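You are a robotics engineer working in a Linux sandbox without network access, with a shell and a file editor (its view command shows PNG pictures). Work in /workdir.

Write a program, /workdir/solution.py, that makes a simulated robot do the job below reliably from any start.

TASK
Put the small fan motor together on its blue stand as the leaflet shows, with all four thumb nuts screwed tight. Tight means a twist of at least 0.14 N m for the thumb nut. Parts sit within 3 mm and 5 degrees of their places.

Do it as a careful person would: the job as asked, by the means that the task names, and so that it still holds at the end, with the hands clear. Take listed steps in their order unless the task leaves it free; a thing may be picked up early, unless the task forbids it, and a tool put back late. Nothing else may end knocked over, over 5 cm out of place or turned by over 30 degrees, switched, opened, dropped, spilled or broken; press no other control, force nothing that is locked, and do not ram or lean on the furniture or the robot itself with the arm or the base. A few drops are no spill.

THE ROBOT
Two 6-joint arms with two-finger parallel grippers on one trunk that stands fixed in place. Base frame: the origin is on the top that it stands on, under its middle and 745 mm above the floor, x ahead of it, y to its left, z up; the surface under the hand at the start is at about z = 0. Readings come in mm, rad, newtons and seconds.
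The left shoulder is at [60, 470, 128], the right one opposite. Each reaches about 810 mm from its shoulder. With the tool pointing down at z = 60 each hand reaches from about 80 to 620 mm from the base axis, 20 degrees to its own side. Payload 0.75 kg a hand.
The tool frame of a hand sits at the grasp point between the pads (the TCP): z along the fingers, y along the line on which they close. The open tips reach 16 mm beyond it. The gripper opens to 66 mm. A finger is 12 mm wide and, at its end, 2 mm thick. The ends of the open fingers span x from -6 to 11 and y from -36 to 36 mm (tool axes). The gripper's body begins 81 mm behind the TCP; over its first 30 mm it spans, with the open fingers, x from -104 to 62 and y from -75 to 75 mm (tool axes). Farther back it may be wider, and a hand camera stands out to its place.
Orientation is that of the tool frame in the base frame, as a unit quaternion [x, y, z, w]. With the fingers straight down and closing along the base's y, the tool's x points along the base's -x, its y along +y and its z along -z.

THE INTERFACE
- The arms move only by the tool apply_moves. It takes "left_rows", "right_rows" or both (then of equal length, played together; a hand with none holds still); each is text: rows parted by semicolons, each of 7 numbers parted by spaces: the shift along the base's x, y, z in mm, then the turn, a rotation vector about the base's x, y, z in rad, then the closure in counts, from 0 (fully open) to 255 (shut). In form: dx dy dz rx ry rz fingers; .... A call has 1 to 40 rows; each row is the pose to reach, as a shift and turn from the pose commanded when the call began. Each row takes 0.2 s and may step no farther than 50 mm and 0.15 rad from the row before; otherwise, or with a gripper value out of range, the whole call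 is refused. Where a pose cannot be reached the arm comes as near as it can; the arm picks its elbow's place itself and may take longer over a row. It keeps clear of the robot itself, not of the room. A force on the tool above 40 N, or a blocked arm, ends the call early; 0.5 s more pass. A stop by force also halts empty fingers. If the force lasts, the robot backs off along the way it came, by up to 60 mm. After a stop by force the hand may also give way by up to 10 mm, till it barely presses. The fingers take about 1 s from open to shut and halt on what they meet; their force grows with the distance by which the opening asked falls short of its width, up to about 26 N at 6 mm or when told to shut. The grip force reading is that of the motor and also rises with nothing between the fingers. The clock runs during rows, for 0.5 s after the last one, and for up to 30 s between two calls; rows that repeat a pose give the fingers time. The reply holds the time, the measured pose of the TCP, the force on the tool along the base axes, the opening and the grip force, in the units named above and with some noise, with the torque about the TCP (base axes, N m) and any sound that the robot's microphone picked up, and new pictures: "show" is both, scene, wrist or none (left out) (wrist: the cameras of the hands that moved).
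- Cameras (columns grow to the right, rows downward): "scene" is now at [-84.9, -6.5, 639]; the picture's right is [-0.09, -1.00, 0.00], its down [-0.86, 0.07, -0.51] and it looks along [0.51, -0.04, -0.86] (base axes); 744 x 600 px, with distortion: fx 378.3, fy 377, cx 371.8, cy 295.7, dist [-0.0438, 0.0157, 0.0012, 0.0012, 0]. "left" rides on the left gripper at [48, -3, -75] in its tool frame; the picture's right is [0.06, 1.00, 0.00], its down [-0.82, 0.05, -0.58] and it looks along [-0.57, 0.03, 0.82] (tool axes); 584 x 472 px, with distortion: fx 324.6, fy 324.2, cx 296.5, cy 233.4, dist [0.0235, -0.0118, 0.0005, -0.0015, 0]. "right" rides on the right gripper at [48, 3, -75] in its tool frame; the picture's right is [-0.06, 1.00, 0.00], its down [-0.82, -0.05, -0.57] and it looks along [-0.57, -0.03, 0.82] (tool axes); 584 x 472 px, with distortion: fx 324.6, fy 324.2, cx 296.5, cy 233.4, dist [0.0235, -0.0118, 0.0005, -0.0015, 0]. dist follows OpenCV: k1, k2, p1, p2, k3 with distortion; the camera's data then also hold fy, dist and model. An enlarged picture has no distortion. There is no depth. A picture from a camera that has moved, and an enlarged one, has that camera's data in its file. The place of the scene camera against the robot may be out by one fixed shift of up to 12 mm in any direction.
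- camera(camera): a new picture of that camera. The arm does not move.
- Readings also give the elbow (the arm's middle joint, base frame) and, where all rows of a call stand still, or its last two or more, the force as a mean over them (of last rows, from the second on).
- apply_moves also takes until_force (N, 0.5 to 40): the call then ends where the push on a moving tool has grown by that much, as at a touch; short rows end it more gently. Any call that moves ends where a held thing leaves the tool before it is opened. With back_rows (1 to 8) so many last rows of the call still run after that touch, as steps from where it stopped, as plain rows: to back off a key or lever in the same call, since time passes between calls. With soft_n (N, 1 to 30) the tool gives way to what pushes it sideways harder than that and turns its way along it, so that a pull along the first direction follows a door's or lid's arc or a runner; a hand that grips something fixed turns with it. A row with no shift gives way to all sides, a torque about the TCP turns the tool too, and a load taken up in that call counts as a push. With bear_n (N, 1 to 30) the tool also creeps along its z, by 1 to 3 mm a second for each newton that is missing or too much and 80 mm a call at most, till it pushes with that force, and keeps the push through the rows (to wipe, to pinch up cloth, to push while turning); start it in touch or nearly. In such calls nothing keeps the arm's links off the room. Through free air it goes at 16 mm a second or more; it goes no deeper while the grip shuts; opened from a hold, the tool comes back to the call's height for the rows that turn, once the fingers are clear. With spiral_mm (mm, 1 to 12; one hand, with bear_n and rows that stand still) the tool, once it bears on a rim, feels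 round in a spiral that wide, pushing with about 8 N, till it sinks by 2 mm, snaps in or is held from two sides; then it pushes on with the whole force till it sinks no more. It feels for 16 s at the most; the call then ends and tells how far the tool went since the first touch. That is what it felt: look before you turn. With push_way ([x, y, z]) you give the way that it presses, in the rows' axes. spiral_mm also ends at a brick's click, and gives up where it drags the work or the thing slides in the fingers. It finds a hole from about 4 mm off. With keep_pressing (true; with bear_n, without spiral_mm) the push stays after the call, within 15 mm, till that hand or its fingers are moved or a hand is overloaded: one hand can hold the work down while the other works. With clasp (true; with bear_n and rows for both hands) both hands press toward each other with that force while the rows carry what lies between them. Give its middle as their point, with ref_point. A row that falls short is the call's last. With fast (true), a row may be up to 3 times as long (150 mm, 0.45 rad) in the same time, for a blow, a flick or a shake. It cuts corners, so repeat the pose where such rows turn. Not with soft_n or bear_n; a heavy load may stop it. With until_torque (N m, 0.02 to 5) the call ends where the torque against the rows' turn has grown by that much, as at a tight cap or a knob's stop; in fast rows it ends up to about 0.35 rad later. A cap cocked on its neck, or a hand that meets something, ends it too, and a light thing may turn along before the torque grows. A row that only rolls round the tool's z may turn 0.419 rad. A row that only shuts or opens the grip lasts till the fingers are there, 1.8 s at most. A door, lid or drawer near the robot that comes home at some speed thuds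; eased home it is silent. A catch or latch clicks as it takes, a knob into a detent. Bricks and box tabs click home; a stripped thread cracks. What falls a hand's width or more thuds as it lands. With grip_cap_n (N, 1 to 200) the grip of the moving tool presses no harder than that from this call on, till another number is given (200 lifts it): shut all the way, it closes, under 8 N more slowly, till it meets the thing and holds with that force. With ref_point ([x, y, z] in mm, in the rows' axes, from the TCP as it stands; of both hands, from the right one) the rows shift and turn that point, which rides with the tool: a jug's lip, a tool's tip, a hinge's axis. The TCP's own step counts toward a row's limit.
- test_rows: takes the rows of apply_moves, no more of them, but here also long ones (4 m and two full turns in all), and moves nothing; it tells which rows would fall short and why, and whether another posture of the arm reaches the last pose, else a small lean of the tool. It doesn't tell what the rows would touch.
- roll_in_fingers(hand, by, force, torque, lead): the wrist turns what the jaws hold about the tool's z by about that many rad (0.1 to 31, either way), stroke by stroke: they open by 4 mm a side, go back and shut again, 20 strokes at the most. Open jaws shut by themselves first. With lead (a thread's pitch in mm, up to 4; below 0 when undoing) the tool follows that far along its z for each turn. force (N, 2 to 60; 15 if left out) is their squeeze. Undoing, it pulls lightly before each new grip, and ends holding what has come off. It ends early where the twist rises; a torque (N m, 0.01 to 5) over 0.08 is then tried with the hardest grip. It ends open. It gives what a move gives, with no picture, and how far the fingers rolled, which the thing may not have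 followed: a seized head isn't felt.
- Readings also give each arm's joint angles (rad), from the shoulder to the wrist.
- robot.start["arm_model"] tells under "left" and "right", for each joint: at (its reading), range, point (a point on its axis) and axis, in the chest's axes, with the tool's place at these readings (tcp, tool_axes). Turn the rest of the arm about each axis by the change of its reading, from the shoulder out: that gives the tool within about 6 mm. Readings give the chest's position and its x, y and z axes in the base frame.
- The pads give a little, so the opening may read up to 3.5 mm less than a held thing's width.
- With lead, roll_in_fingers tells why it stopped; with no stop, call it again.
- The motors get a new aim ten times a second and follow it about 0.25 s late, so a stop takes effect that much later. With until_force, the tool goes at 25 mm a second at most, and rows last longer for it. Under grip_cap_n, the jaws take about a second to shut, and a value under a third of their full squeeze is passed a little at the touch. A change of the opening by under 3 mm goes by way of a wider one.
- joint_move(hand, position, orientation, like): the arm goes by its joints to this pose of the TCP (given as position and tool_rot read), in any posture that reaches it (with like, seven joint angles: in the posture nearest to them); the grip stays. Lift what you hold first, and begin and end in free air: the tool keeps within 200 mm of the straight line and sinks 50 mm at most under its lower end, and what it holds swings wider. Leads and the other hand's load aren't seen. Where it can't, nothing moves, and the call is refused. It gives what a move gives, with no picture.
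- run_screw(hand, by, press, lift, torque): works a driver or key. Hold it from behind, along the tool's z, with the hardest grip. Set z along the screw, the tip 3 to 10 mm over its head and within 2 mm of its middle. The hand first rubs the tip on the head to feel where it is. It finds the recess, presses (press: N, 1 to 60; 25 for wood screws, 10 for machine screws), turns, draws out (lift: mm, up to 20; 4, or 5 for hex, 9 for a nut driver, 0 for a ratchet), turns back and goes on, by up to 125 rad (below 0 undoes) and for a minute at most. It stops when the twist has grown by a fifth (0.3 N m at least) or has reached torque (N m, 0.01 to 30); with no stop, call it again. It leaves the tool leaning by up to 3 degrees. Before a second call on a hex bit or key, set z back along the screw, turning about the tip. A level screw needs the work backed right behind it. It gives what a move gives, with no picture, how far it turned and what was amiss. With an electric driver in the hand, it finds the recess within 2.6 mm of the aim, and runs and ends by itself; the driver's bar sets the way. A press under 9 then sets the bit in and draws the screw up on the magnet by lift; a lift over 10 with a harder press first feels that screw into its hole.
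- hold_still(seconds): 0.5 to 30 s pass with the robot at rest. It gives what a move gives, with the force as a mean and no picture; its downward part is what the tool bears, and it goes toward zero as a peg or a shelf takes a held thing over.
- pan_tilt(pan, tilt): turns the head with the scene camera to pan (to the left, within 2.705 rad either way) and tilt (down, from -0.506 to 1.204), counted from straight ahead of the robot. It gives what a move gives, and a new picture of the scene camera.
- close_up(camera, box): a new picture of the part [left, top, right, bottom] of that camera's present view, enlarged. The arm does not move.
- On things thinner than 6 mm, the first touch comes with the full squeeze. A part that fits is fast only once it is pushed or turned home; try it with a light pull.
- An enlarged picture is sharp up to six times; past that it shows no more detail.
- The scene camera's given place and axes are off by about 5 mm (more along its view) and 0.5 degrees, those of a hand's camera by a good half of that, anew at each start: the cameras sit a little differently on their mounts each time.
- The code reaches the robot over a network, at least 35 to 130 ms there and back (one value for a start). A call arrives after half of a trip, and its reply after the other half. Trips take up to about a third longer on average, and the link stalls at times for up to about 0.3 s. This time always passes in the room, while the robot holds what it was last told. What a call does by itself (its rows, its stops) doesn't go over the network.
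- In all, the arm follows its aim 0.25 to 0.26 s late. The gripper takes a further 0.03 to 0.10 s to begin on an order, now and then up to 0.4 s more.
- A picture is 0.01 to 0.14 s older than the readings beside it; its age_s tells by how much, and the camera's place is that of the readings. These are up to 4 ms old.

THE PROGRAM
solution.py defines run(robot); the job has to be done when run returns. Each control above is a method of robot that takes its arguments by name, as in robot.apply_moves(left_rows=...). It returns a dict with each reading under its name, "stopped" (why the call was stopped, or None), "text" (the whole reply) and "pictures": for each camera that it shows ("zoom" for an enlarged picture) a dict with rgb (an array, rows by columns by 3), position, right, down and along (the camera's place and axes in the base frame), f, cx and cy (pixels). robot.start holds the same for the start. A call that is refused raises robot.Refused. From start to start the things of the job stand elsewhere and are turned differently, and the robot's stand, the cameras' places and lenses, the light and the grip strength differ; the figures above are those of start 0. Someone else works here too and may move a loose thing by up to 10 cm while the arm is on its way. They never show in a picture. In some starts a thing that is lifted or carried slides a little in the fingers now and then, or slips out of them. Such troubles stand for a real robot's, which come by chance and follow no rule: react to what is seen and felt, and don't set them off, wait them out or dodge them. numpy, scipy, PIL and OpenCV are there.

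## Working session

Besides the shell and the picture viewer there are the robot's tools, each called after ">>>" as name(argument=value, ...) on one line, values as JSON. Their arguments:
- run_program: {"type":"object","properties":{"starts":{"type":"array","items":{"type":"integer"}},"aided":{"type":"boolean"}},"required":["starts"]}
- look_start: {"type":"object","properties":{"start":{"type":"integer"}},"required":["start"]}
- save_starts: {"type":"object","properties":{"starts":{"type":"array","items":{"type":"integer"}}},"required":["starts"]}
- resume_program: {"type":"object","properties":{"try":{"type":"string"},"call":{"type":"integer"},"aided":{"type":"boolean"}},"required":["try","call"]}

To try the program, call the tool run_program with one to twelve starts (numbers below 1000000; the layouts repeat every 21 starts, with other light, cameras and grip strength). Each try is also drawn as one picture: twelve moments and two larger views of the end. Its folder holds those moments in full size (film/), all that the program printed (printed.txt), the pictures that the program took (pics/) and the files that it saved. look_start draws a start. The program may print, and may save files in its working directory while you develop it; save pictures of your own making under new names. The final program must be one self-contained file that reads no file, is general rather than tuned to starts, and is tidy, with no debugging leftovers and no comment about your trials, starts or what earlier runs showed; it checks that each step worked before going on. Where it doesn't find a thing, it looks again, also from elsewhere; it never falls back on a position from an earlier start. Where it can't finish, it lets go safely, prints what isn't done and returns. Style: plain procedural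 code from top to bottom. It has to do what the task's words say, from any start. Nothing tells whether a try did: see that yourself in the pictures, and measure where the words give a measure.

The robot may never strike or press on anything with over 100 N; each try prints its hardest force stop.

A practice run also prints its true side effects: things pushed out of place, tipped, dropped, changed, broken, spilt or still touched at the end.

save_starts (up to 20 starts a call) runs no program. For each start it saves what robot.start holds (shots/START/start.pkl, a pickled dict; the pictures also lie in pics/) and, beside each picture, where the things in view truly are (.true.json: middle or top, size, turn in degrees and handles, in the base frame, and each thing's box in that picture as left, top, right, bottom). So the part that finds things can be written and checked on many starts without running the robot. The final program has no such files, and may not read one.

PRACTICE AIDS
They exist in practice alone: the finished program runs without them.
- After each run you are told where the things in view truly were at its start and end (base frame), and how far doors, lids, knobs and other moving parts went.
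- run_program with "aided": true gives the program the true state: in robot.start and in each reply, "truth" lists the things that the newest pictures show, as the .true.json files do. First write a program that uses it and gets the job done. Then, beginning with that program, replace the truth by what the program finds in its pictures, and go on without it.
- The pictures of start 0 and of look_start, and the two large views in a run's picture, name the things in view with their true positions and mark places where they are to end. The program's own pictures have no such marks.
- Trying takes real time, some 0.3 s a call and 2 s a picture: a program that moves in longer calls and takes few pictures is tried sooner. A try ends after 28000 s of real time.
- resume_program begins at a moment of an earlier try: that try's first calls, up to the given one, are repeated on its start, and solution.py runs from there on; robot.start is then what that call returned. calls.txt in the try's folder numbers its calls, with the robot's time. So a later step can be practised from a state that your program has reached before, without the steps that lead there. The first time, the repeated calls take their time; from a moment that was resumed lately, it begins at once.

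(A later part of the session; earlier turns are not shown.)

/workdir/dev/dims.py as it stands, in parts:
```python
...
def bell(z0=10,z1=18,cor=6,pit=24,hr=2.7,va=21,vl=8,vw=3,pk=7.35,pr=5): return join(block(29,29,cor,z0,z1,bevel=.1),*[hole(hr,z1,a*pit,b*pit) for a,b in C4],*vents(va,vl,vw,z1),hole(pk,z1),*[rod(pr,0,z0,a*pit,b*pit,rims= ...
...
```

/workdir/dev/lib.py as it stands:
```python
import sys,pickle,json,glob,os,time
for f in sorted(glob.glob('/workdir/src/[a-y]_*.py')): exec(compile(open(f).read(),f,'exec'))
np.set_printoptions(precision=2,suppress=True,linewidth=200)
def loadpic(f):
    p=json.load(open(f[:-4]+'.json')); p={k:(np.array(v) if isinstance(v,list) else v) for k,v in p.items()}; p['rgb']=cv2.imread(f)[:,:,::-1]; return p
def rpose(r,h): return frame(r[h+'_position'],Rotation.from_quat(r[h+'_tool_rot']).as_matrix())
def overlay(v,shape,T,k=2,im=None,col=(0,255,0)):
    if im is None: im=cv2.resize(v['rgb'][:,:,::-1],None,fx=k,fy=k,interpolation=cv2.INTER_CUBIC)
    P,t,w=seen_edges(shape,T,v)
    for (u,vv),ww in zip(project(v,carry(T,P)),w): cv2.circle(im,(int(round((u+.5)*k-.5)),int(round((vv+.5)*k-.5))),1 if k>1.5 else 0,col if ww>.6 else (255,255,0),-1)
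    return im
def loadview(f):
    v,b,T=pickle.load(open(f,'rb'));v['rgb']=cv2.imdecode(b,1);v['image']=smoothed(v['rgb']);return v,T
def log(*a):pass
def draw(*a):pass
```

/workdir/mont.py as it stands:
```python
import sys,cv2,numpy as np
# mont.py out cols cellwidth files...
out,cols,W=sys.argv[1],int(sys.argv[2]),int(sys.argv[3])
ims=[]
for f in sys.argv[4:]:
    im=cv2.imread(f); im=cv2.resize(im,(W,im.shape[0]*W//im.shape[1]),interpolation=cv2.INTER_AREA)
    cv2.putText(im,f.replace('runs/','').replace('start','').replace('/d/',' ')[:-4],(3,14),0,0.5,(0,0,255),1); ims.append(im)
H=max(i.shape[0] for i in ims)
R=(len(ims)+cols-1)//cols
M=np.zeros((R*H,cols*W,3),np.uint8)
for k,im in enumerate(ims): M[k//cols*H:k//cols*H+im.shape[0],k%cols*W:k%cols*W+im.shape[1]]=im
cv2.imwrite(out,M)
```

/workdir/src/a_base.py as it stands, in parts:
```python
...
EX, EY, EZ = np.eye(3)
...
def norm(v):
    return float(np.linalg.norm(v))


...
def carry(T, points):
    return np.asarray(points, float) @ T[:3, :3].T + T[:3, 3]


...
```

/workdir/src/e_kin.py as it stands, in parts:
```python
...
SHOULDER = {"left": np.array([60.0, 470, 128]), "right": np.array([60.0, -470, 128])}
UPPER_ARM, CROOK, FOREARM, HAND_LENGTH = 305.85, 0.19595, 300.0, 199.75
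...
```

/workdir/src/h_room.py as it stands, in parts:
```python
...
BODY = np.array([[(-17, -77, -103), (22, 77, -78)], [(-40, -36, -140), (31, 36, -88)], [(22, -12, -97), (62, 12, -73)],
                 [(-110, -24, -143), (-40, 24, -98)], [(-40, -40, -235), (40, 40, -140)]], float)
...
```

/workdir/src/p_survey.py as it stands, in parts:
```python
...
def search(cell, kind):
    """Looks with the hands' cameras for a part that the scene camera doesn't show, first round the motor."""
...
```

>>> run_program(starts=[5], aided=true)

```text
start 5: the program ran to its end; ended at 29 s after 266 calls; force stops 0; side effects: none; picture: runs/029_start5/film.png
truly, at the start (base frame, mm): bronze bush middle [169.0, 144.0, 7.0], turned -13.0 degrees; felt oil ring middle [245.0, -4.0, 14.0], turned -105.0 degrees; bronze bush middle [281.0, 307.0, 16.0], turned -161.0 degrees; felt oil ring middle [364.0, 195.0, 14.0], turned 46.0 degrees; copper wound stator middle [371.0, 435.0, 17.0], turned -35.0 degrees; rotor middle [462.0, 26.0, 68.0], turned 63.0 degrees; shaft spacer middle [208.0, 365.0, 5.0], turned -4.0 degrees; end bell middle [249.0, 194.0, 18.0], turned -110.0 degrees; round vented cover middle [330.0, -249.0, 19.0], turned -68.0 degrees; thumb nut middle [164.0, -133.0, 11.0], turned -5.0 degrees; thumb nut middle [418.0, -279.0, 11.0], turned 118.0 degrees; thumb nut middle [485.0, 118.0, 20.0], turned -167.0 degrees; thumb nut middle [160.0, -56.0, 11.0], turned -77.0 degrees; motor stand middle [353.0, 70.0, 68.0], turned -90.0 degrees; motor parts board middle [363.0, 70.0, 13.0], turned -90.0 degrees; motor leaflet middle [622.0, 29.0, 133.0], turned -93.0 degrees
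truly, at the end (base frame, mm): bronze bush middle [169.0, 144.0, 7.0], turned -13.0 degrees; felt oil ring middle [245.0, -4.0, 14.0], turned -105.0 degrees; bronze bush middle [281.0, 307.0, 16.0], turned -161.0 degrees; felt oil ring middle [364.0, 195.0, 14.0], turned 46.0 degrees; copper wound stator middle [371.0, 435.0, 17.0], turned -35.0 degrees; rotor middle [462.0, 26.0, 68.0], turned 63.0 degrees; shaft spacer middle [208.0, 365.0, 5.0], turned -4.0 degrees; end bell middle [249.0, 194.0, 18.0], turned -110.0 degrees; round vented cover middle [330.0, -249.0, 19.0], turned -68.0 degrees; thumb nut middle [164.0, -133.0, 11.0], turned -5.0 degrees; thumb nut middle [418.0, -279.0, 11.0], turned 118.0 degrees; thumb nut middle [485.0, 118.0, 20.0], turned -167.0 degrees; thumb nut middle [160.0, -56.0, 11.0], turned -77.0 degrees; yellow t-shirt middle [311.0, 608.0, 32.0], its own corners (two of the hem, then the upper outer ends) [[290.0, 665.0, 1.0], [337.0, 615.0, 1.0], [301.0, 502.0, 4.0], [275.0, 580.0, 1.0]], the middle of its top edge [278.0, 593.0, 59.0], 18% lying open; motor stand middle [353.0, 70.0, 68.0], turned -90.0 degrees; green shorts middle [601.0, 564.0, 31.0], its own corners (two of the hem, then the upper outer ends) [[638.0, 533.0, 1.0], [675.0, 630.0, 2.0], [484.0, 630.0, 2.0], [559.0, 511.0, 2.0]], the middle of its top edge [500.0, 478.0, 1.0], 22% lying open
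```

```bash
cd /workdir && sed -E 's/ +/ /g' runs/029_start5/printed.txt | cut -c1-500; python3 -c "
import pickle,re,collections
o=pickle.load(open('runs/029_start5/out.pkl','rb'))
for k,n in collections.Counter(re.sub(r'-?[0-9.]+','#',x[4])[:200] for x in o).most_common(6): print(n,repr(k))"
```

```text
dict_keys(['stopped', 'text', 'left hand would fall short', 'truth', 'pictures']) left hand would fall short: row 4 (row 4: the arm would meet the robot's body; short by 9.0 mm and 0.035 rad; no clear posture reaches the last pose from here; it does with the tool turned by [0.14, 0.209, -0.07] rad about the base axes)
every row is in reach
 
133 'every row is in reach'
46 "left hand would fall short: row # (row #: the arm would meet the robot's body; short by # mm and # rad; no clear posture reaches the last pose from here; it does with the tool turned by [#, #, #] rad "
39 "left hand would fall short: row #, # (row #: the arm would meet the robot's body; short by # mm and # rad; no clear posture reaches the last pose from here)"
34 "left hand would fall short: row # (row #: the arm would meet the robot's body; short by # mm and # rad; no clear posture reaches the last pose from here)"
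4 "left hand would fall short: row #, # (row #: the arm would meet the robot's body; short by # mm and # rad; no clear posture reaches the last pose from here; it does with the tool turned by [#, #, #] r"
3 'left hand would fall short: row # (row #: joint # at its end (# is at the shoulder); short by # mm and # rad; another posture of the arm reaches the last pose)'
```

```bash
cd /workdir && cat > dev/t3.py <<'E'
exec(open('/workdir/dev/lib.py').read())
import re
o=pickle.load(open('runs/029_start5/out.pkl','rb'))
o=[x for x in o if 'joint' not in x[4]]
for tilt in(-40,-20,0,10,20,35):
    r=[(d,q,t) for d,tl,q,T,t in o if tl==tilt]
rows=[]
for d,tl,q,T,t in o:
    bad='short' in t;s=float(re.search(r'short by ([0-9.]+)',t)[1]) if bad else 0
    f=[]
    for lo,hi in BODY:
        P=carry(T,np.array(list(itertools.product(*[np.linspace(a,b,7) for a,b in zip(lo,hi)]))))-SHOULDER['left']
        f.append(np.hypot(np.hypot(P[:,0],P[:,1]),P[:,2].clip(0)).min())
    W=carry(T,-HAND_LENGTH*EZ)-SHOULDER['left']
    rows.append([bad,s,d,tl,q[2],q[4],q[3],q[5],norm(W),norm(W[:2]),*f])
R=np.array(rows);bad=R[:,0]>0
for k,n in enumerate('d tl q2 q4 q3 q5 W Wh b0 b1 b2 b3 b4'.split()): print(n,'good min %.1f max %.1f'%(R[~bad,k+2].min(),R[~bad,k+2].max()),'bad min %.1f max %.1f'%(R[bad,k+2].min(),R[bad,k+2].max()))
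np.set_printoptions(precision=2)
m=R[:,10:].min(1);i=np.argsort(-m*bad)[:12];print(R[i,1:].round(1))
i=np.argsort(m+999*bad)[:6];print(R[i,1:].round(1))
E
python3 dev/t3.py
```

```text
d good min 123.9 max 238.3 bad min 90.9 max 203.4
tl good min -40.0 max 35.0 bad min -40.0 max 35.0
q2 good min 2.0 max 2.8 bad min 2.5 max 2.9
q4 good min 0.5 max 1.4 bad min 0.4 max 1.3
q3 good min -1.1 max 0.9 bad min -1.1 max 1.1
q5 good min -2.9 max 2.9 bad min -2.9 max 2.9
W good min 157.3 max 368.0 bad min 120.0 max 253.2
Wh good min 139.1 max 365.8 bad min 75.6 max 248.2
b0 good min 90.6 max 270.5 bad min 12.3 max 151.0
b1 good min 104.9 max 269.9 bad min 37.2 max 150.3
b2 good min 92.6 max 274.4 bad min 52.4 max 187.9
b3 good min 52.8 max 330.7 bad min 20.1 max 211.4
b4 good min 95.4 max 297.1 bad min 42.7 max 179.5
[[ 11.  112.4 -40.    2.5   1.3   0.1   0.1 253.2 248.2 151.  150.3 119.  211.4 179.5]
 [ 12.  141.3 -40.    2.5   1.2  -0.4  -0.3 242.5 239.1 118.8 140.3 135.9 197.  160.6]
 [ 19.  116.9 -40.    2.5   1.3  -0.2  -0.2 242.5 237.3 127.9 135.1 116.7 196.7 162.1]
 [ 10.  158.   35.    2.5   1.2  -0.4   2.7 236.6 227.3 113.7 135.5 180.1 134.7 156.1]
 [  6.  138.4 -20.    2.6   1.1   0.1   0.3 223.3 205.7 128.5 130.  110.2 200.6 144.8]
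 [ 32.  141.6  35.    2.6   1.2   0.4  -2.8 229.7 220.2 108.2 123.5 170.2 117.5 147.9]
 [ 12.  192.2  35.    2.7   1.    0.7  -2.4 203.3 195.7 107.6 148.6 172.9 161.7 146.4]
 [ 26.   98.5 -40.    2.5   1.3   0.1   0.1 241.1 235.8 139.8 139.3 106.3 200.1 168.5]
 [  3.  137.4  35.    2.5   1.2   0.2  -2.9 249.5 243.3 145.5 140.  187.9 105.2 170. ]
 [ 26.   92.2 -40.    2.5   1.3  -0.   -0.  236.1 230.7 135.7 135.  101.6 195.8 164.3]
 [ 12.  175.6 -20.    2.7   0.9   0.4   0.9 201.6 186.3  98.2 139.2 163.2 165.  139.6]
 [ 11.  190.9  20.    2.9   0.4   0.1  -0.2 145.7 122.1 133.8 113.1  98.  182.4 101.1]]
[[  0.  144.1  10.    2.7   1.   -0.1   2.9 201.2 175.8 130.4 110.5 172.4  52.8 127.6]
 [  0.  184.3  20.    2.7   0.8  -0.5   1.8 181.6 163.3  90.6 126.9 150.2 161.9 122.6]
 [  0.  185.6  10.    2.5   1.   -0.1   2.9 238.8 217.8 173.5 153.5 214.9  91.6 168.5]
 [  0.  151.    0.    2.7   0.9  -0.    0.4 183.7 154.3 122.5 114.9  92.6 186.9 112.7]
 [  0.  166.8  10.    2.8   0.7  -0.2   0.8 164.5 139.1 105.7 104.9  99.  174.8  95.4]
 [  0.  188.6  10.    2.5   0.9   0.1  -2.8 235.5 218.6 161.8 150.4 213.6  98.7 161.6]]
```

```bash
cd /workdir
W=118 ./lg 025 5 76 430 "travel|STAND|lying|steady|poise|inspect|shut" | grep -v " motor 0.[678]" | cut -c1-150 | head -60; echo;  W=118 ./lg 025 6 76 116 "travel|STAND|lying|poise"
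```

```text
 79.8 at grasp [0.4 -0.4 0.5] depth -0.6
 83.0 held bush w 13.2 0.29 0.82 0.79 0.79 [-1.8 0.3 -0.7] [-0. -0.1 0. ]
 83.0 place right (0, 0) 345 cost 15.0
 87.3 held bush w 13.2 0.85 0.84 0.80 0.80 [0. -0. -0.1] [-0. -0.1 0. ]
 92.1 TROUBLE stopped in row 1 (right hand): the held thing left the tool; the commanded pose is now the measured one 
 103.0 CHECK bush 0.11 [0. -0. 5.8] lean 0.1 lacking 2
 103.0 SURVEY fitted 0 cpu 23 sta(373,432)83 cov(327,-252,L12)83 bel(249,191)91 hol(436,-73)57 nut(415,-283)75 nut(158
 112.2 PLAN bush {'hand': 'left', 'tilt': 35, 'width': 32, 'direct': np.True_} turn 210 cost 28
 127.0 at grasp [0.2 -0. -0.2] depth -0.0
 130.2 held bush w 13.0 0.86 0.85 0.80 0.80 [-0.1 0.2 -0.5] [-0. -0. 0.]
 130.2 place left (0, 0) 15 cost 23.6
 134.9 held bush w 13.0 0.86 0.85 0.80 0.57 [0. -0. -0.] [-0. -0. 0.]
 143.4 held bush w 13.0 0.34 0.33 0.29 0.29 [0.2 -0. -0.3] [-0. -0. 0.]
 171.3 ENTER bush 38 try 0 depth -9.8 [1.1 -2.1 47.8] [-0.8 0.7] F [-6.5, 6.7, 22.2]
 173.9 held bush w 13.0 0.15 0.25 0.27 0.27 [-1. 0. -1.1] [0. -7.9 -0. ]
 201.8 ENTER bush 38 try 1 depth -8.0 [1.2 -1.6 46. ] [0.2 1. ] F [-4.0, 5.3, 22.0]
 204.6 held bush w 12.9 0.08 0.23 0.30 0.31 [-1.7 0. -2.7] [0. -8. -0.]
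 232.3 ENTER bush 38 try 2 depth -9.9 [0.6 -3.1 47.9] [5.7 6.6] F [-6.4, 10.0, 24.1]
 235.7 held bush w 13.0 0.36 0.35 0.31 0.31 [-0.6 -0. -1.1] [0. -0. -0.]
 263.5 ENTER bush 38 try 3 depth -11.1 [-1.4 -2.9 49.1] [-1.2 -0. ] F [-12.4, 14.3, 28.2]
 269.1 held bush w 12.8 0.33 0.32 0.31 0.21 [-0. 0.1 -0.1] [0. -0. -0.]
 296.8 ENTER bush 38 try 4 depth -9.8 [-0.5 -1.8 47.8] [-0.5 0.6] F [-9.4, 11.9, 30.1]
 299.6 held bush w 12.8 0.23 0.22 0.27 0.27 [-0.7 -0.1 -1.5] [0. -4.4 -0. ]
 313.3 ENTER bush 38 try 5 depth -4.9 [-1.1 -3.2 42.9] [4.3 2.8] F [-1.2, 8.9, 24.9]
 316.5 held bush w 12.7 0.10 0.28 0.37 0.23 [-3.2 0.1 -4.1] [0. -2.5 -0. ]
 344.3 ENTER bush 38 try 6 depth -8.5 [1.3 -1.9 46.6] [3.1 2.6] F [-6.0, 12.1, 29.0]
 347.5 held bush w 12.8 0.19 0.21 0.20 0.44 [-0.4 -0.2 -3. ] [-0. -22.3 0. ]
 375.3 ENTER bush 38 try 7 depth -8.0 [1.9 -0.4 45.9] [18.3 19. ] F [-0.6, 8.8, 25.7]
 383.3 held bush w 13.2 0.19 0.35 0.31 0.58 [-0.8 0.2 -2.1] [0. -22.7 0. ]
 400.5 TROUBLE stopped in row 6 (left hand): the force on the tool passed its limit at 40 N (the readings are from aft
 403.7 held bush w 13.4 0.86 0.85 0.80 0.80 [0.5 -0.1 -1.7] [-0. -0. 0.]
 403.7 relay left -> left at [190. 54. 0.] cost 3.3 1
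 410.5 held bush w 13.4 0.88 0.87 0.82 0.82 [0. -0. -0.1] [0. -0. 0.]
 418.5 set down 4 10.600928490256118
 427.4 CHECK bush 0.16 [0. 0. 3.] lean 0.1 lacking 2
 427.4 SURVEY fitted 0 cpu 38 sta(373,432)83 cov(327,-254,L12)84 bel(250,190)91 hol(436,-75)54 nut(415,-283)75 nut(485

 77.2 at grasp [1.3 -0.5 0.1] depth -0.8
 78.8 shut 13.3 33.6
 80.4 held bush w 13.3 0.39 0.83 0.79 0.61 [-1. 0. -0.7] [-0. -0. 0.]
 80.4 place left (0, 0) 30 cost 22.6
 85.2 held bush w 13.3 0.85 0.84 0.80 0.60 [0.1 -0. 0.1] [0. -0. -0.]
 85.2 motor 0.81 [0.5 0.2 0.5] [-0. -0. 0.1]
 93.3 motor 0.74 [-0.2 -0.4 0.1] [-0. -0.1 0.2]
 93.3 held bush w 13.3 0.41 0.40 0.34 0.26 [0.2 0. -0.4] [-0. -0. 0.]
 96.7 steady 1 [-0.3 0.3] [0.3 -0.1 0.2]
 100.3 ENTER bush 38 try 0 depth -0.6 [2. -2.7 38.6] [-0.3 0.4] F [-3.5, 4.3, 9.3]
 103.3 motor 0.77 [-0. -0.3 0.5] [-0.1 -0.1 0. ]
 103.3 TROUBLE the bush is not properly in the fingers do_step>put_on>enter>see_held
 104.4 TROUBLE stopped in row 1 (left hand): the held thing left the tool; the commanded pose is now the measured one 
 114.5 CHECK bush 0.22 [-0. 0.1 -0.7] lean 0.2 lacking 2
 114.5 SURVEY fitted 0 cpu 26 sta(377,169)92 cov(339,-284)85 bel(220,219,L11)90 hol(441,-118)57 nut(447,-63)75 nut(480
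```

```bash
cd /workdir && awk '$1>130 && $1<420' runs/025_start5/printed.txt | grep -E "poise|steady| motor" | sed -E 's/ +/ /g' | cut -c1-130 | sed -n '1,7p;$p'; ls runs/025_start5/film | head -14 | tr '\n' ' '; python3 mont.py view/a.jpg 3 500 runs/025_start5/d/{0143.4_motor,0173.9_motor}.jpg runs/025_start6/d/{0093.3_motor,0103.3_motor,0114.5_check}.jpg runs/025_start5/d/0103.0_check.jpg
```

```text
 134.9 motor 0.81 [-0.4 0.1 -0.4] [ 0.1 -0.1 -0.1]
 143.4 poise short 5.1 drag 0.85 bias [-0. -2.7 -1.6 -1.1 0.1 2.9] q [ 0.7 0.5 1.4 0.6 1.3 -1.8]
 143.4 motor 0.74 [-0.7 -0.2 -0.1] [ 0.1 -0.1 -0.1]
 169.5 steady 9 [1.1 0.9] [-0.3 0.3 0.8]
 173.9 poise short 3.2 drag 1.10 bias [ -0. -2.7 -1.6 -10. -7. 2.9] q [ 0.7 0.5 1.4 0.6 1.3 -1.8]
 173.9 motor 0.74 [-0.4 -0.1 -0.1] [ 0.1 -0.1 -0.1]
 199.9 steady 9 [0.2 1.4] [ 0.3 -0.4 -0.4]
 416.7 poise short 4.1 drag 1.60 bias [ 4.1 3.4 0.6 1. -0.3 -0. ] q [ 1.3 0.7 1.3 -0. 1.5 -0. ]
00_0s.png 01_47s.png 02_93s.png 03_143s.png 04_205s.png 05_289s.png 06_404s.png 07_558s.png 08_769s.png 09_902s.png 10_1055s.png 11_1178s.png 
```

View /workdir/view/a.jpg

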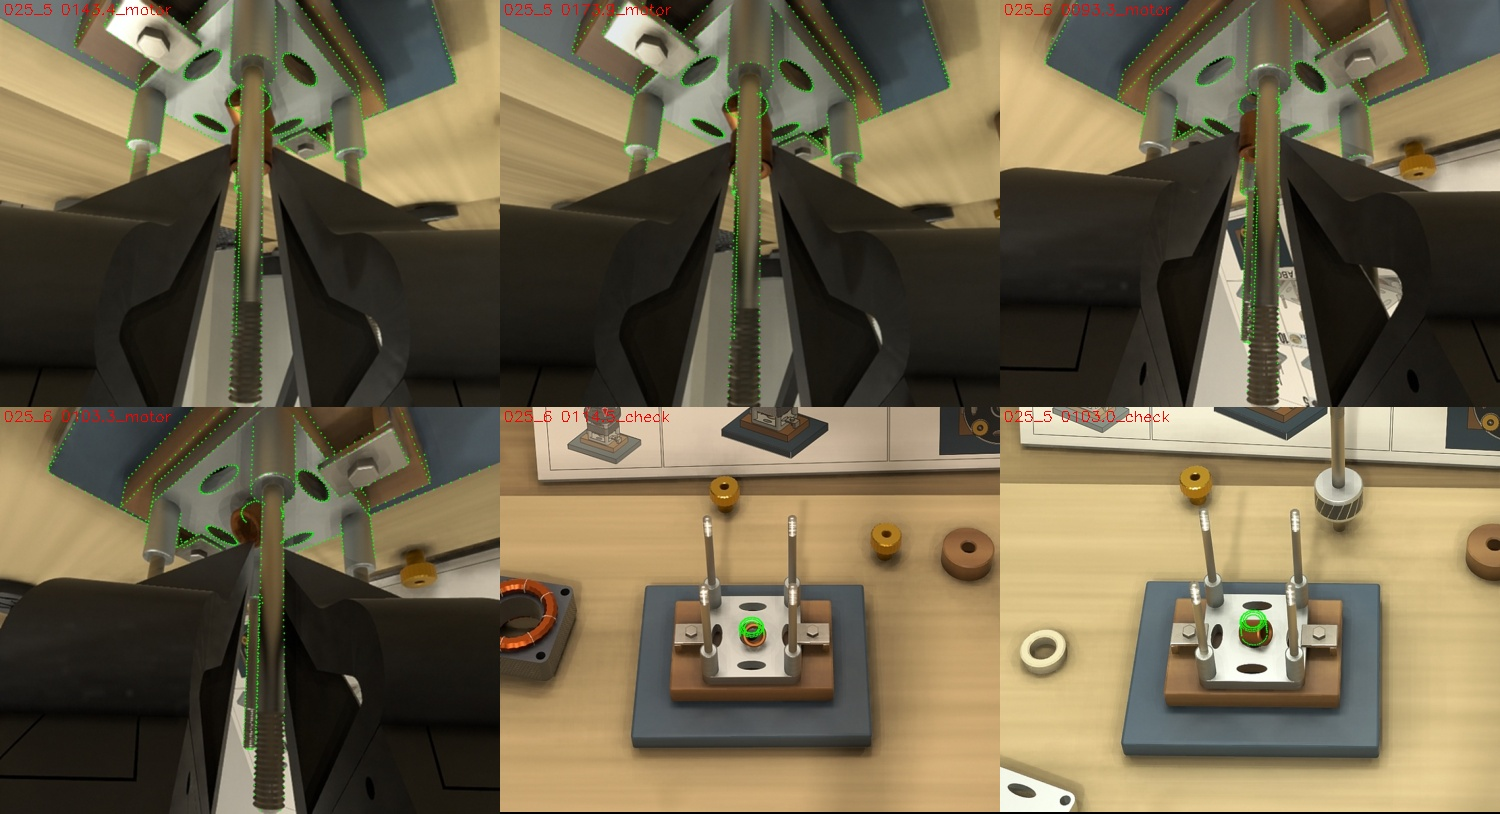

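```bash
cd /workdir
grep -h -B1 -A1 " motor 0.[0-3]" runs/025_start*/printed.txt | grep -E " motor" | awk '{printf "%s ",$3}'; echo; W=250 ./lg 025 1 520 550 "travel|STAND|lying|steady|poise|shaft|CHECK"; W=200 ./lg 025 3 1560 1612 "travel|STAND|lying|steady|poise|shaft|CHECK|held";  W=200 ./lg 025 7 716 730 "travel|STAND|lying|steady|poise|shaft|CHECK|held"; W=160 ./lg 025 7 1195 1380 "travel|STAND|lying|steady|poise|shaft|CHECK|held|at |shut|inspect"
```

```text
0.04 the 0.35 0.21 0.32 0.35 0.00 the 0.38 
 521.8 SURVEY fitted 6 cpu 78 cov(232,-224,L11)89 hol(429,-77)53 nut(312,-207)78 nut(370,-161)71 nut(172,157)69 nut(414,-218)67 bus(507,300,L87)69 rin(341,168)71 lacking []
 532.7 inspect bush 0.79 [507.3 300.3 7. ] [-0.5 0.1 1.2] lean 90
 532.7 TROUBLE no hand can take the bush do_step
 537.1 SURVEY fitted 6 cpu 83 cov(232,-224,L11)89 hol(429,-77)55 nut(312,-207)78 nut(369,-160)76 nut(172,157)70 nut(414,-218)62 bus(507,300,L87)69 rin(341,168)71 lacking []
 546.5 inspect bush 0.79 [507.3 300.3 7. ] [-0.6 0.5 1.1] lean 90
 546.5 PLAN bush {'hand': 'left', 'tilt': 50, 'width': 32, 'direct': np.True_} turn 0 cost 60
1567.6 set down 4 0.9262881168461696
1576.8 SURVEY fitted 12 cpu 159 hol(425,-127)47 nut(168,-28)74 lacking []
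1585.0 inspect nut 0.36 [167.8 -28.4 9.5] [-0.4 -3.3 1. ] lean 0
1585.0 TROUBLE the nut is not where it was seen do_step>inspect
1590.5 SURVEY fitted 12 cpu 162 hol(424,-128)50 nut(168,-28)74 lacking []
1598.5 inspect nut 0.39 [167.8 -28.4 9.5] [-0.3 -2.8 1.1] lean 0
1598.5 TROUBLE the nut is not where it was seen do_step>inspect
1604.1 SURVEY fitted 12 cpu 165 hol(423,-127)51 nut(168,-28)74 lacking []
 716.8 TROUBLE stopped in row 13 (right hand): the held thing left the tool; the commanded pose is now the measured one do_step>put_on>travel>follow>play>heed_stop
 726.9 SURVEY fitted 9 cpu 111 hol(438,-116)47 nut(247,-219)77 nut(321,-262)75 nut(217,-113,L77)67 nut(202,-175,L73)54 lacking []
1200.3 SURVEY fitted 11 cpu 147 hol(438,-116)58 nut(217,-113,L76)62 nut(202,-175,L72)60 lacking []
1207.7 PLAN nut {'hand': 'right', 'tilt': 35, 'width': 38, 'direct': np.False_} turn 345 cost 43
1226.8 relay right -> left at [178. -30. 0.] cost 4.8 1
1241.4 set down 4 0.6495324134872185
1250.9 SURVEY fitted 11 cpu 153 hol(438,-116)59 nut(179,-31)73 nut(217,-113,L76)64 lacking []
1258.8 PLAN nut {'hand': 'left', 'tilt': 0, 'width': 38, 'direct': np.True_} turn 285 cost 5
1271.6 TROUBLE the nut is not properly in the fingers do_step>pick>see_held
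1272.3 TROUBLE stopped in row 1 (left hand): the held thing left the tool; the commanded pose is now the measured one free_hands>let_go>ease>play>heed_stop
1283.2 SURVEY fitted 11 cpu 157 hol(438,-116)50 nut(177,-32)73 nut(217,-113,L76)64 lacking []
1291.2 PLAN nut {'hand': 'left', 'tilt': 0, 'width': 38, 'direct': np.True_} turn 255 cost 5
1304.8 place left (24.0, 24.0) 210 cost 6.6
1308.2 SOUND heard: thud
1308.2 TROUBLE stopped in row 11 (left hand): the held thing left the tool; the commanded pose is now the measured one do_step>put_on>travel>follow>play>heed_st
1318.1 SURVEY fitted 11 cpu 161 hol(438,-116)58 nut(217,-113,L76)64 nut(189,-31,L72)55 lacking []
1326.0 PLAN nut {'hand': 'right', 'tilt': 35, 'width': 38, 'direct': np.False_} turn 15 cost 45
1346.0 relay right -> left at [154. 42. 0.] cost 4.6 1
1361.1 set down 4 0.6122074586031339
1371.2 SURVEY fitted 11 cpu 167 hol(438,-116)54 nut(153,46)71 nut(189,-31,L72)56 lacking []
1378.8 PLAN nut {'hand': 'left', 'tilt': 0, 'width': 38, 'direct': np.True_} turn 285 cost 5
```

```bash
cd /workdir && ls && wc -l src/*.py && cat src/a_base.py src/e_kin.py src/f_arm.py
```

```text
build.py
dev
lg
mont.py
pics
runs
shots
solution.py
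src
start0
view
   77 src/a_base.py
  120 src/b_shapes.py
   93 src/c_parts.py
  163 src/d_fit.py
   37 src/e_kin.py
  222 src/f_arm.py
   78 src/g_look.py
  121 src/h_room.py
  161 src/i_plan.py
   66 src/j_know.py
   78 src/k_motor.py
  115 src/l_pick.py
   74 src/m_put.py
  111 src/n_nut.py
  249 src/p_survey.py
   91 src/y_run.py
 1856 total
"""Puts the small fan motor together on its stand. Lengths are in mm and angles in rad."""
import itertools

import cv2
import numpy as np
from scipy.optimize import least_squares
from scipy.spatial import cKDTree
from scipy.spatial.transform import Rotation

DEG = np.pi / 180
EX, EY, EZ = np.eye(3)


# ---------------------------------------------------------------- poses (4 x 4 matrices)

def norm(v):
    return float(np.linalg.norm(v))


def unit(v):
    return v / (np.linalg.norm(v, axis=-1, keepdims=True) + 1e-12)


def wrap(angle, period=2 * np.pi):
    return (angle + period / 2) % period - period / 2


def rot(vector):
    return cv2.Rodrigues(np.array(vector, float))[0]


def rotvec(R):
    return Rotation.from_matrix(R[:3, :3]).as_rotvec()


def frame(p=(0, 0, 0), R=np.eye(3)):
    T = np.eye(4)
    T[:3, :3], T[:3, 3] = R, p
    return T


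def inv(T):
    return frame(-T[:3, :3].T @ T[:3, 3], T[:3, :3].T)


def carry(T, points):
    return np.asarray(points, float) @ T[:3, :3].T + T[:3, 3]


def shifted(T, step):
    return frame(step) @ T


def turned(T, vector, about):
    R = rot(vector)
    return frame(about - R @ about, R) @ T


def swing(a, b):
    """The shortest rotation vector that takes direction a to direction b."""
    axis = np.cross(a, b)
    return unit(axis) * np.arctan2(norm(axis), a @ b)


def lean(T):
    return float(np.arccos(np.clip(T[2, 2], -1, 1)))


def heading(T):
    R = rot(swing(T[:3, 2], EZ)) @ T[:3, :3]
    return float(np.arctan2(R[1, 0], R[0, 0]))


def between(A, B, share):
    return frame(A[:3, 3] + share * (B[:3, 3] - A[:3, 3]), rot(share * rotvec(B @ inv(A))) @ A[:3, :3])


# ---------------------------------------------------------------- the arms' geometry

SIDE = {"left": -1, "right": 1}
OTHER = {"left": "right", "right": "left"}
SHOULDER = {"left": np.array([60.0, 470, 128]), "right": np.array([60.0, -470, 128])}
UPPER_ARM, CROOK, FOREARM, HAND_LENGTH = 305.85, 0.19595, 300.0, 199.75
LOWEST = np.array([-2.9, -1.6, 0.36, -2.6, 0.3, -2.95])
HIGHEST = np.array([2.9, 1.17, 2.95, 2.6, 2.14, 2.95])


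def forward(hand, q):
    """The tool's pose at six joint angles, and its shift and turn for a turn of each joint."""
    s = SIDE[hand]
    links = ((s * EZ, 0 * EZ), (EY, UPPER_ARM * np.array([np.sin(CROOK), 0, np.cos(CROOK)])), (EY, FOREARM * EZ),
             (s * EZ, 0 * EZ), (EY, HAND_LENGTH * EZ), (s * EZ, 0 * EZ))
    p, R, points, axes = SHOULDER[hand], np.eye(3), [], []
    for (axis, link), angle in zip(links, q):
        points.append(p)
        axes.append(R @ axis)
        R = R @ rot(axis * angle)
        p = p + R @ link
    return frame(p, R), np.hstack([np.cross(axes, p - np.array(points)), axes]).T


def backward(hand, T):
    """Joint angles for a pose of the tool, with the elbow up; the arm is stretched if it is too far."""
    s = SIDE[hand]
    wrist = T[:3, 3] - HAND_LENGTH * T[:3, 2] - SHOULDER[hand]
    reach = norm(wrist)
    bearing, slope = np.arctan2(wrist[1], wrist[0]), np.arctan2(np.hypot(*wrist[:2]), wrist[2])
    a = np.arccos(np.clip((UPPER_ARM ** 2 + reach ** 2 - FOREARM ** 2) / (2 * UPPER_ARM * reach), -1, 1))
    b = np.arccos(np.clip((FOREARM ** 2 + reach ** 2 - UPPER_ARM ** 2) / (2 * FOREARM * reach), -1, 1))
    M = (rot(bearing * EZ) @ rot((slope + b) * EY)).T @ T[:3, :3]
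    return np.array([s * bearing, slope - a - CROOK, a + b + CROOK, s * np.arctan2(M[1, 2], M[0, 2]),
                     np.arccos(np.clip(M[2, 2], -1, 1)), s * np.arctan2(M[2, 1], -M[2, 0])])


# ---------------------------------------------------------------- moving an arm
# "cell" holds the robot, its latest readings and all that is known of the arms and the things.
# An arm's errors are six joint offsets, a shift of its base, and a shift and turn of its camera.

FRICTION = np.array([2.5, 0, 0, 3, 3, 3]) * 1e-3
ERROR_SIZES = np.array([0.02] * 3 + [0.04] * 3 + [8.0] * 3 + [0.4] * 3 + [0.003] * 3)
FULL_OPENING = 66.0


def ask(cell, control, **arguments):
    reply = getattr(cell["robot"], control)(**arguments)
    cell["reading"].update(reply)
    return reply


def read_pose(cell, hand):
    reading = cell["reading"]
    return frame(reading[hand + "_position"], Rotation.from_quat(reading[hand + "_tool_rot"]).as_matrix())


def read_angles(cell, hand):
    """The joints' coarse readings, refined by the reading of the tool's pose."""
    q = np.delete(cell["reading"][hand + "_joint angles"], 2)
    (T, J), read = forward(hand, q), read_pose(cell, hand)
    noise = np.diag([100.0] * 3 + [1.5] * 3) ** 2
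    return q + J.T @ np.linalg.solve(J @ J.T + noise, np.r_[(read - T)[:3, 3], rotvec(read @ inv(T))])


def opening(cell, hand):
    return cell["reading"][hand + "_gripper_width"]


def corrected(hand, q, errors):
    return shifted(forward(hand, q + errors[:6])[0], errors[6:9])


def tool_pose(cell, hand):
    """Where the tool truly is."""
    return corrected(hand, read_angles(cell, hand), cell[hand]["errors"])


def angles_for(cell, hand, T):
    """What the joints read when the tool truly is at the pose."""
    errors = cell[hand]["errors"]
    return backward(hand, shifted(T, -errors[6:9])) - errors[:6]


def sag(hand, q):
    """How far beyond its place each joint is to be aimed so that it bears the arm's weight."""
    T, J = forward(hand, q)
    lever = J[2] + np.cross(J[3:].T, -90 * T[:3, 2])[:, 2]
    lever[1:3] -= 126 * np.sin(q[1] + q[2]) + np.array([382 * np.sin(q[1] + CROOK), 0])
    return lever * np.array([0, 2.1, 2.0, 9, 6, 0]) * 1e-5


def friction(cell, hand, q):
    """How far each moving joint trails its aim. That of shoulder and elbow grows with their load."""
    return FRICTION + cell[hand]["drag"] * (np.abs(sag(hand, q)) + 0.004) * [0, 1, 1, 0, 0, 0]


def resting_aim(cell, hand, q):
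    return q + sag(hand, q) + cell[hand]["bias"]


def jump(cell, hand, q):
    """Goes by the joints to a posture in free air, after which the arm's aim is known exactly."""
    q = q + sag(hand, q)
    aim = forward(hand, q)[0]
    reply = ask(cell, "joint_move", hand=hand, position=aim[:3, 3].tolist(), like=np.insert(q, 2, 0).tolist(),
                orientation=Rotation.from_matrix(aim[:3, :3]).as_quat().tolist())
    cell[hand]["aim"], cell[hand]["aim unsure"] = q, False
    heed_stop(cell, hand, reply)


def heed_stop(cell, hand, reply):
    if reply["stopped"]:
        for each in SIDE:
            cell[each]["aim unsure"] = True
        cell[hand]["aim"] = read_angles(cell, hand)
        raise RuntimeError(reply["stopped"])


def row_share(hand, a, b):
    """The step between two aims as a share of the longest that a row may take."""
    if np.abs(a - b)[:5].max() < 1e-9:
        return abs(a[5] - b[5]) / 0.41
    A, B = forward(hand, a)[0], forward(hand, b)[0]
    return max(norm((B - A)[:3, 3]) / 46, norm(rotvec(B @ inv(A))) / 0.14)


def play(cell, hand, aims, width=None):
    """Takes the arm through a list of joint aims, a row or more for each, with the fingers at an opening."""
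    arm = cell[hand]
    arm["width"] = arm["width"] if width is None else min(width, FULL_OPENING)
    counts = round(255 * (1 - arm["width"] / FULL_OPENING))
    aims = [q for a, b in zip([arm["aim"], *aims], aims) for q in np.linspace(a, b, int(row_share(hand, a, b)) + 2)[1:]]
    for first in range(0, len(aims), 40):
        start = forward(hand, arm["aim"])[0]
        rows = ["%.3f %.3f %.3f %.6f %.6f %.6f %d" % (*(T - start)[:3, 3], *rotvec(T @ inv(start)), counts)
                for T in (forward(hand, q)[0] for q in aims[first:first + 40])]
        reply = ask(cell, "apply_moves", **{hand + "_rows": "; ".join(rows)})
        arm["aim"] = aims[first + len(rows) - 1]
        heed_stop(cell, hand, reply)


def set_fingers(cell, hand, width, rows=2):
    play(cell, hand, [cell[hand]["aim"]] * rows, width)


def ease(cell, hand):
    """Takes the load off an arm that presses on something."""
    play(cell, hand, [resting_aim(cell, hand, read_angles(cell, hand))] * 2)


def reach(cell, hand, T):
    """Angles for a pose, and by how much the tool has to lean outwards to get its tips there."""
    tip = carry(T, TIP)
    axis = unit(np.cross(tip - SHOULDER[hand], EZ))
    for slant in np.r_[0:0.12:0.005, 0.12:1.2:0.02]:
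        q = angles_for(cell, hand, turned(T, slant * axis, tip) if slant else T)
        if q[2] > LOWEST[2] and q[4] < HIGHEST[4]:
            break
    return q, slant


def straight(cell, hand, A, B, step):
    """Angles that take the tool in a line from one pose to another, both included."""
    count = int(max(norm((B - A)[:3, 3]) / step, norm(rotvec(B @ inv(A))) / min(0.12, step / 200))) + 2
    path = np.unwrap([reach(cell, hand, between(A, B, share))[0] for share in np.linspace(0, 1, count)], axis=0)
    return list(path.clip(-3.1, 3.1))


def follow(cell, hand, path, width=None):
    """Takes the soft joints along a path of angles, aiming ahead against their weight and friction."""
    before = read_angles(cell, hand)
    lead, aims = cell[hand]["aim"] - resting_aim(cell, hand, before), []
    for q in path:
        most = friction(cell, hand, q)
        lead = np.clip(np.clip(lead, -most, most) + 5 * (q - before), -most, most)
        aims.append(resting_aim(cell, hand, q) + lead)
        before = q
    play(cell, hand, aims, width)


def glide(cell, hand, T, step):
    """Moves the tool in a straight line to a pose, by so many mm a row."""
    follow(cell, hand, straight(cell, hand, tool_pose(cell, hand), T, step)[1:])


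def shaken(aim, size, count=10):
    """Aims that swing about one aim by less and less, which frees the joints from their friction."""
    return [aim + size * (-1) ** k * (1 - k / count) for k in range(count + 1)]


def relax(cell, hand, q):
    """Brings all joints to rest at a posture in free air, and notes how far they hang from their aims."""
    play(cell, hand, shaken(resting_aim(cell, hand, q), np.array([14, 28, -28, 24, 24, 24]) * 1e-3))
    cell[hand]["bias"] += 0.6 * (q - read_angles(cell, hand))


# ---------------------------------------------------------------- fine moves
# The last millimetres are gone by the shoulder alone, on its arc, while friction locks the other
# joints. "held" is the frame that is to arrive, given in the tool's axes.

def on_arc(cell, hand, q, held, z):
    """Turns the shoulder of a posture till the held frame is at a height. Gives angles, pose and rates."""
    q, errors = q.copy(), cell[hand]["errors"]
    for _ in range(4):
        T, J = forward(hand, q + errors[:6])
        J[:3] += np.cross(J[3:].T, T[:3, :3] @ held[:3, 3]).T
        T = shifted(T, errors[6:9]) @ held
        q[1] += (z - T[2, 3]) / J[2, 1]
    return q, T, J


def height_of(cell, hand, held):
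    return (tool_pose(cell, hand) @ held)[2, 3]


def stroke(cell, hand, held, z, free=False):
    """Moves or presses the held frame to a height. In free air this also measures the shoulder's friction."""
    arm, now = cell[hand], read_angles(cell, hand)
    q = on_arc(cell, hand, now, held, z)[0]
    trail = np.sign(q[1] - now[1]) * friction(cell, hand, q)[1]
    aim = arm["aim"].copy()
    aim[1] = resting_aim(cell, hand, q)[1] + trail
    play(cell, hand, [*np.linspace(arm["aim"], aim, 5)[1:], aim, aim])
    if free:
        arm["drag"] = np.clip(arm["drag"] * np.clip(1 + 0.7 * (q[1] - read_angles(cell, hand)[1]) / trail, 0.6, 1.3), 0.2, 1.6)
    return height_of(cell, hand, held) - z


def poise(cell, hand, held, goal, above, calm):
    """Comes to rest with the held frame so many mm above its goal, on the shoulder's arc."""
    q = on_arc(cell, hand, reach(cell, hand, goal @ inv(held))[0], held, goal[2, 3] + above + 9)[0]
    glide(cell, hand, corrected(hand, q, cell[hand]["errors"]), 7)
    if calm:
        relax(cell, hand, q)
    short = stroke(cell, hand, held, goal[2, 3] + above, height_of(cell, hand, held) > goal[2, 3] + above + 3)
    log(cell, "poise short %.1f drag %.2f" % (short, cell[hand]["drag"]), "bias", cell[hand]["bias"] * 1e3, "q", q)  # DEV


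def steady(cell, hand, held, goal, within, fold):
    """Sets the wrist so that the shoulder's arc takes the held frame to its goal, in heading too if fold."""
    arm, joints = cell[hand], [1, 3, 4, 5]
    weights = np.array([10, 10, 10, 60, 60, 100 if fold else 5])
    for tries in range(10):
        q = read_angles(cell, hand)
        _, T, J = on_arc(cell, hand, q, held, goal[2, 3])
        off = np.r_[(goal - T)[:3, 3], rotvec(goal @ inv(T))]
        change = np.zeros(6)
        change[joints] = np.linalg.lstsq(J[:, joints] * weights[:, None], off * weights, rcond=None)[0]
        slack = 1 + 0.08 * tries
        wrong = np.abs(change) * [0, 0, 0, *np.linalg.norm(J[:2, 3:5], axis=0), 30 if fold else 5] > 0.7 * within * slack
        if tries == 9 or not wrong.any() or (norm(off[:2]) < within * slack and (not fold or abs(off[5]) < within * slack / 40)):
            log(cell, "steady", tries, off[:2], off[3:] / DEG)  # DEV
            return
        q = q + wrong * change.clip(-0.08, 0.08)
        play(cell, hand, shaken(np.where(wrong, resting_aim(cell, hand, q), arm["aim"]), wrong * 0.02))
        arm["bias"][3:] = (arm["bias"] + 0.4 * wrong * (q - read_angles(cell, hand)))[3:].clip(-0.01, 0.01)
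```

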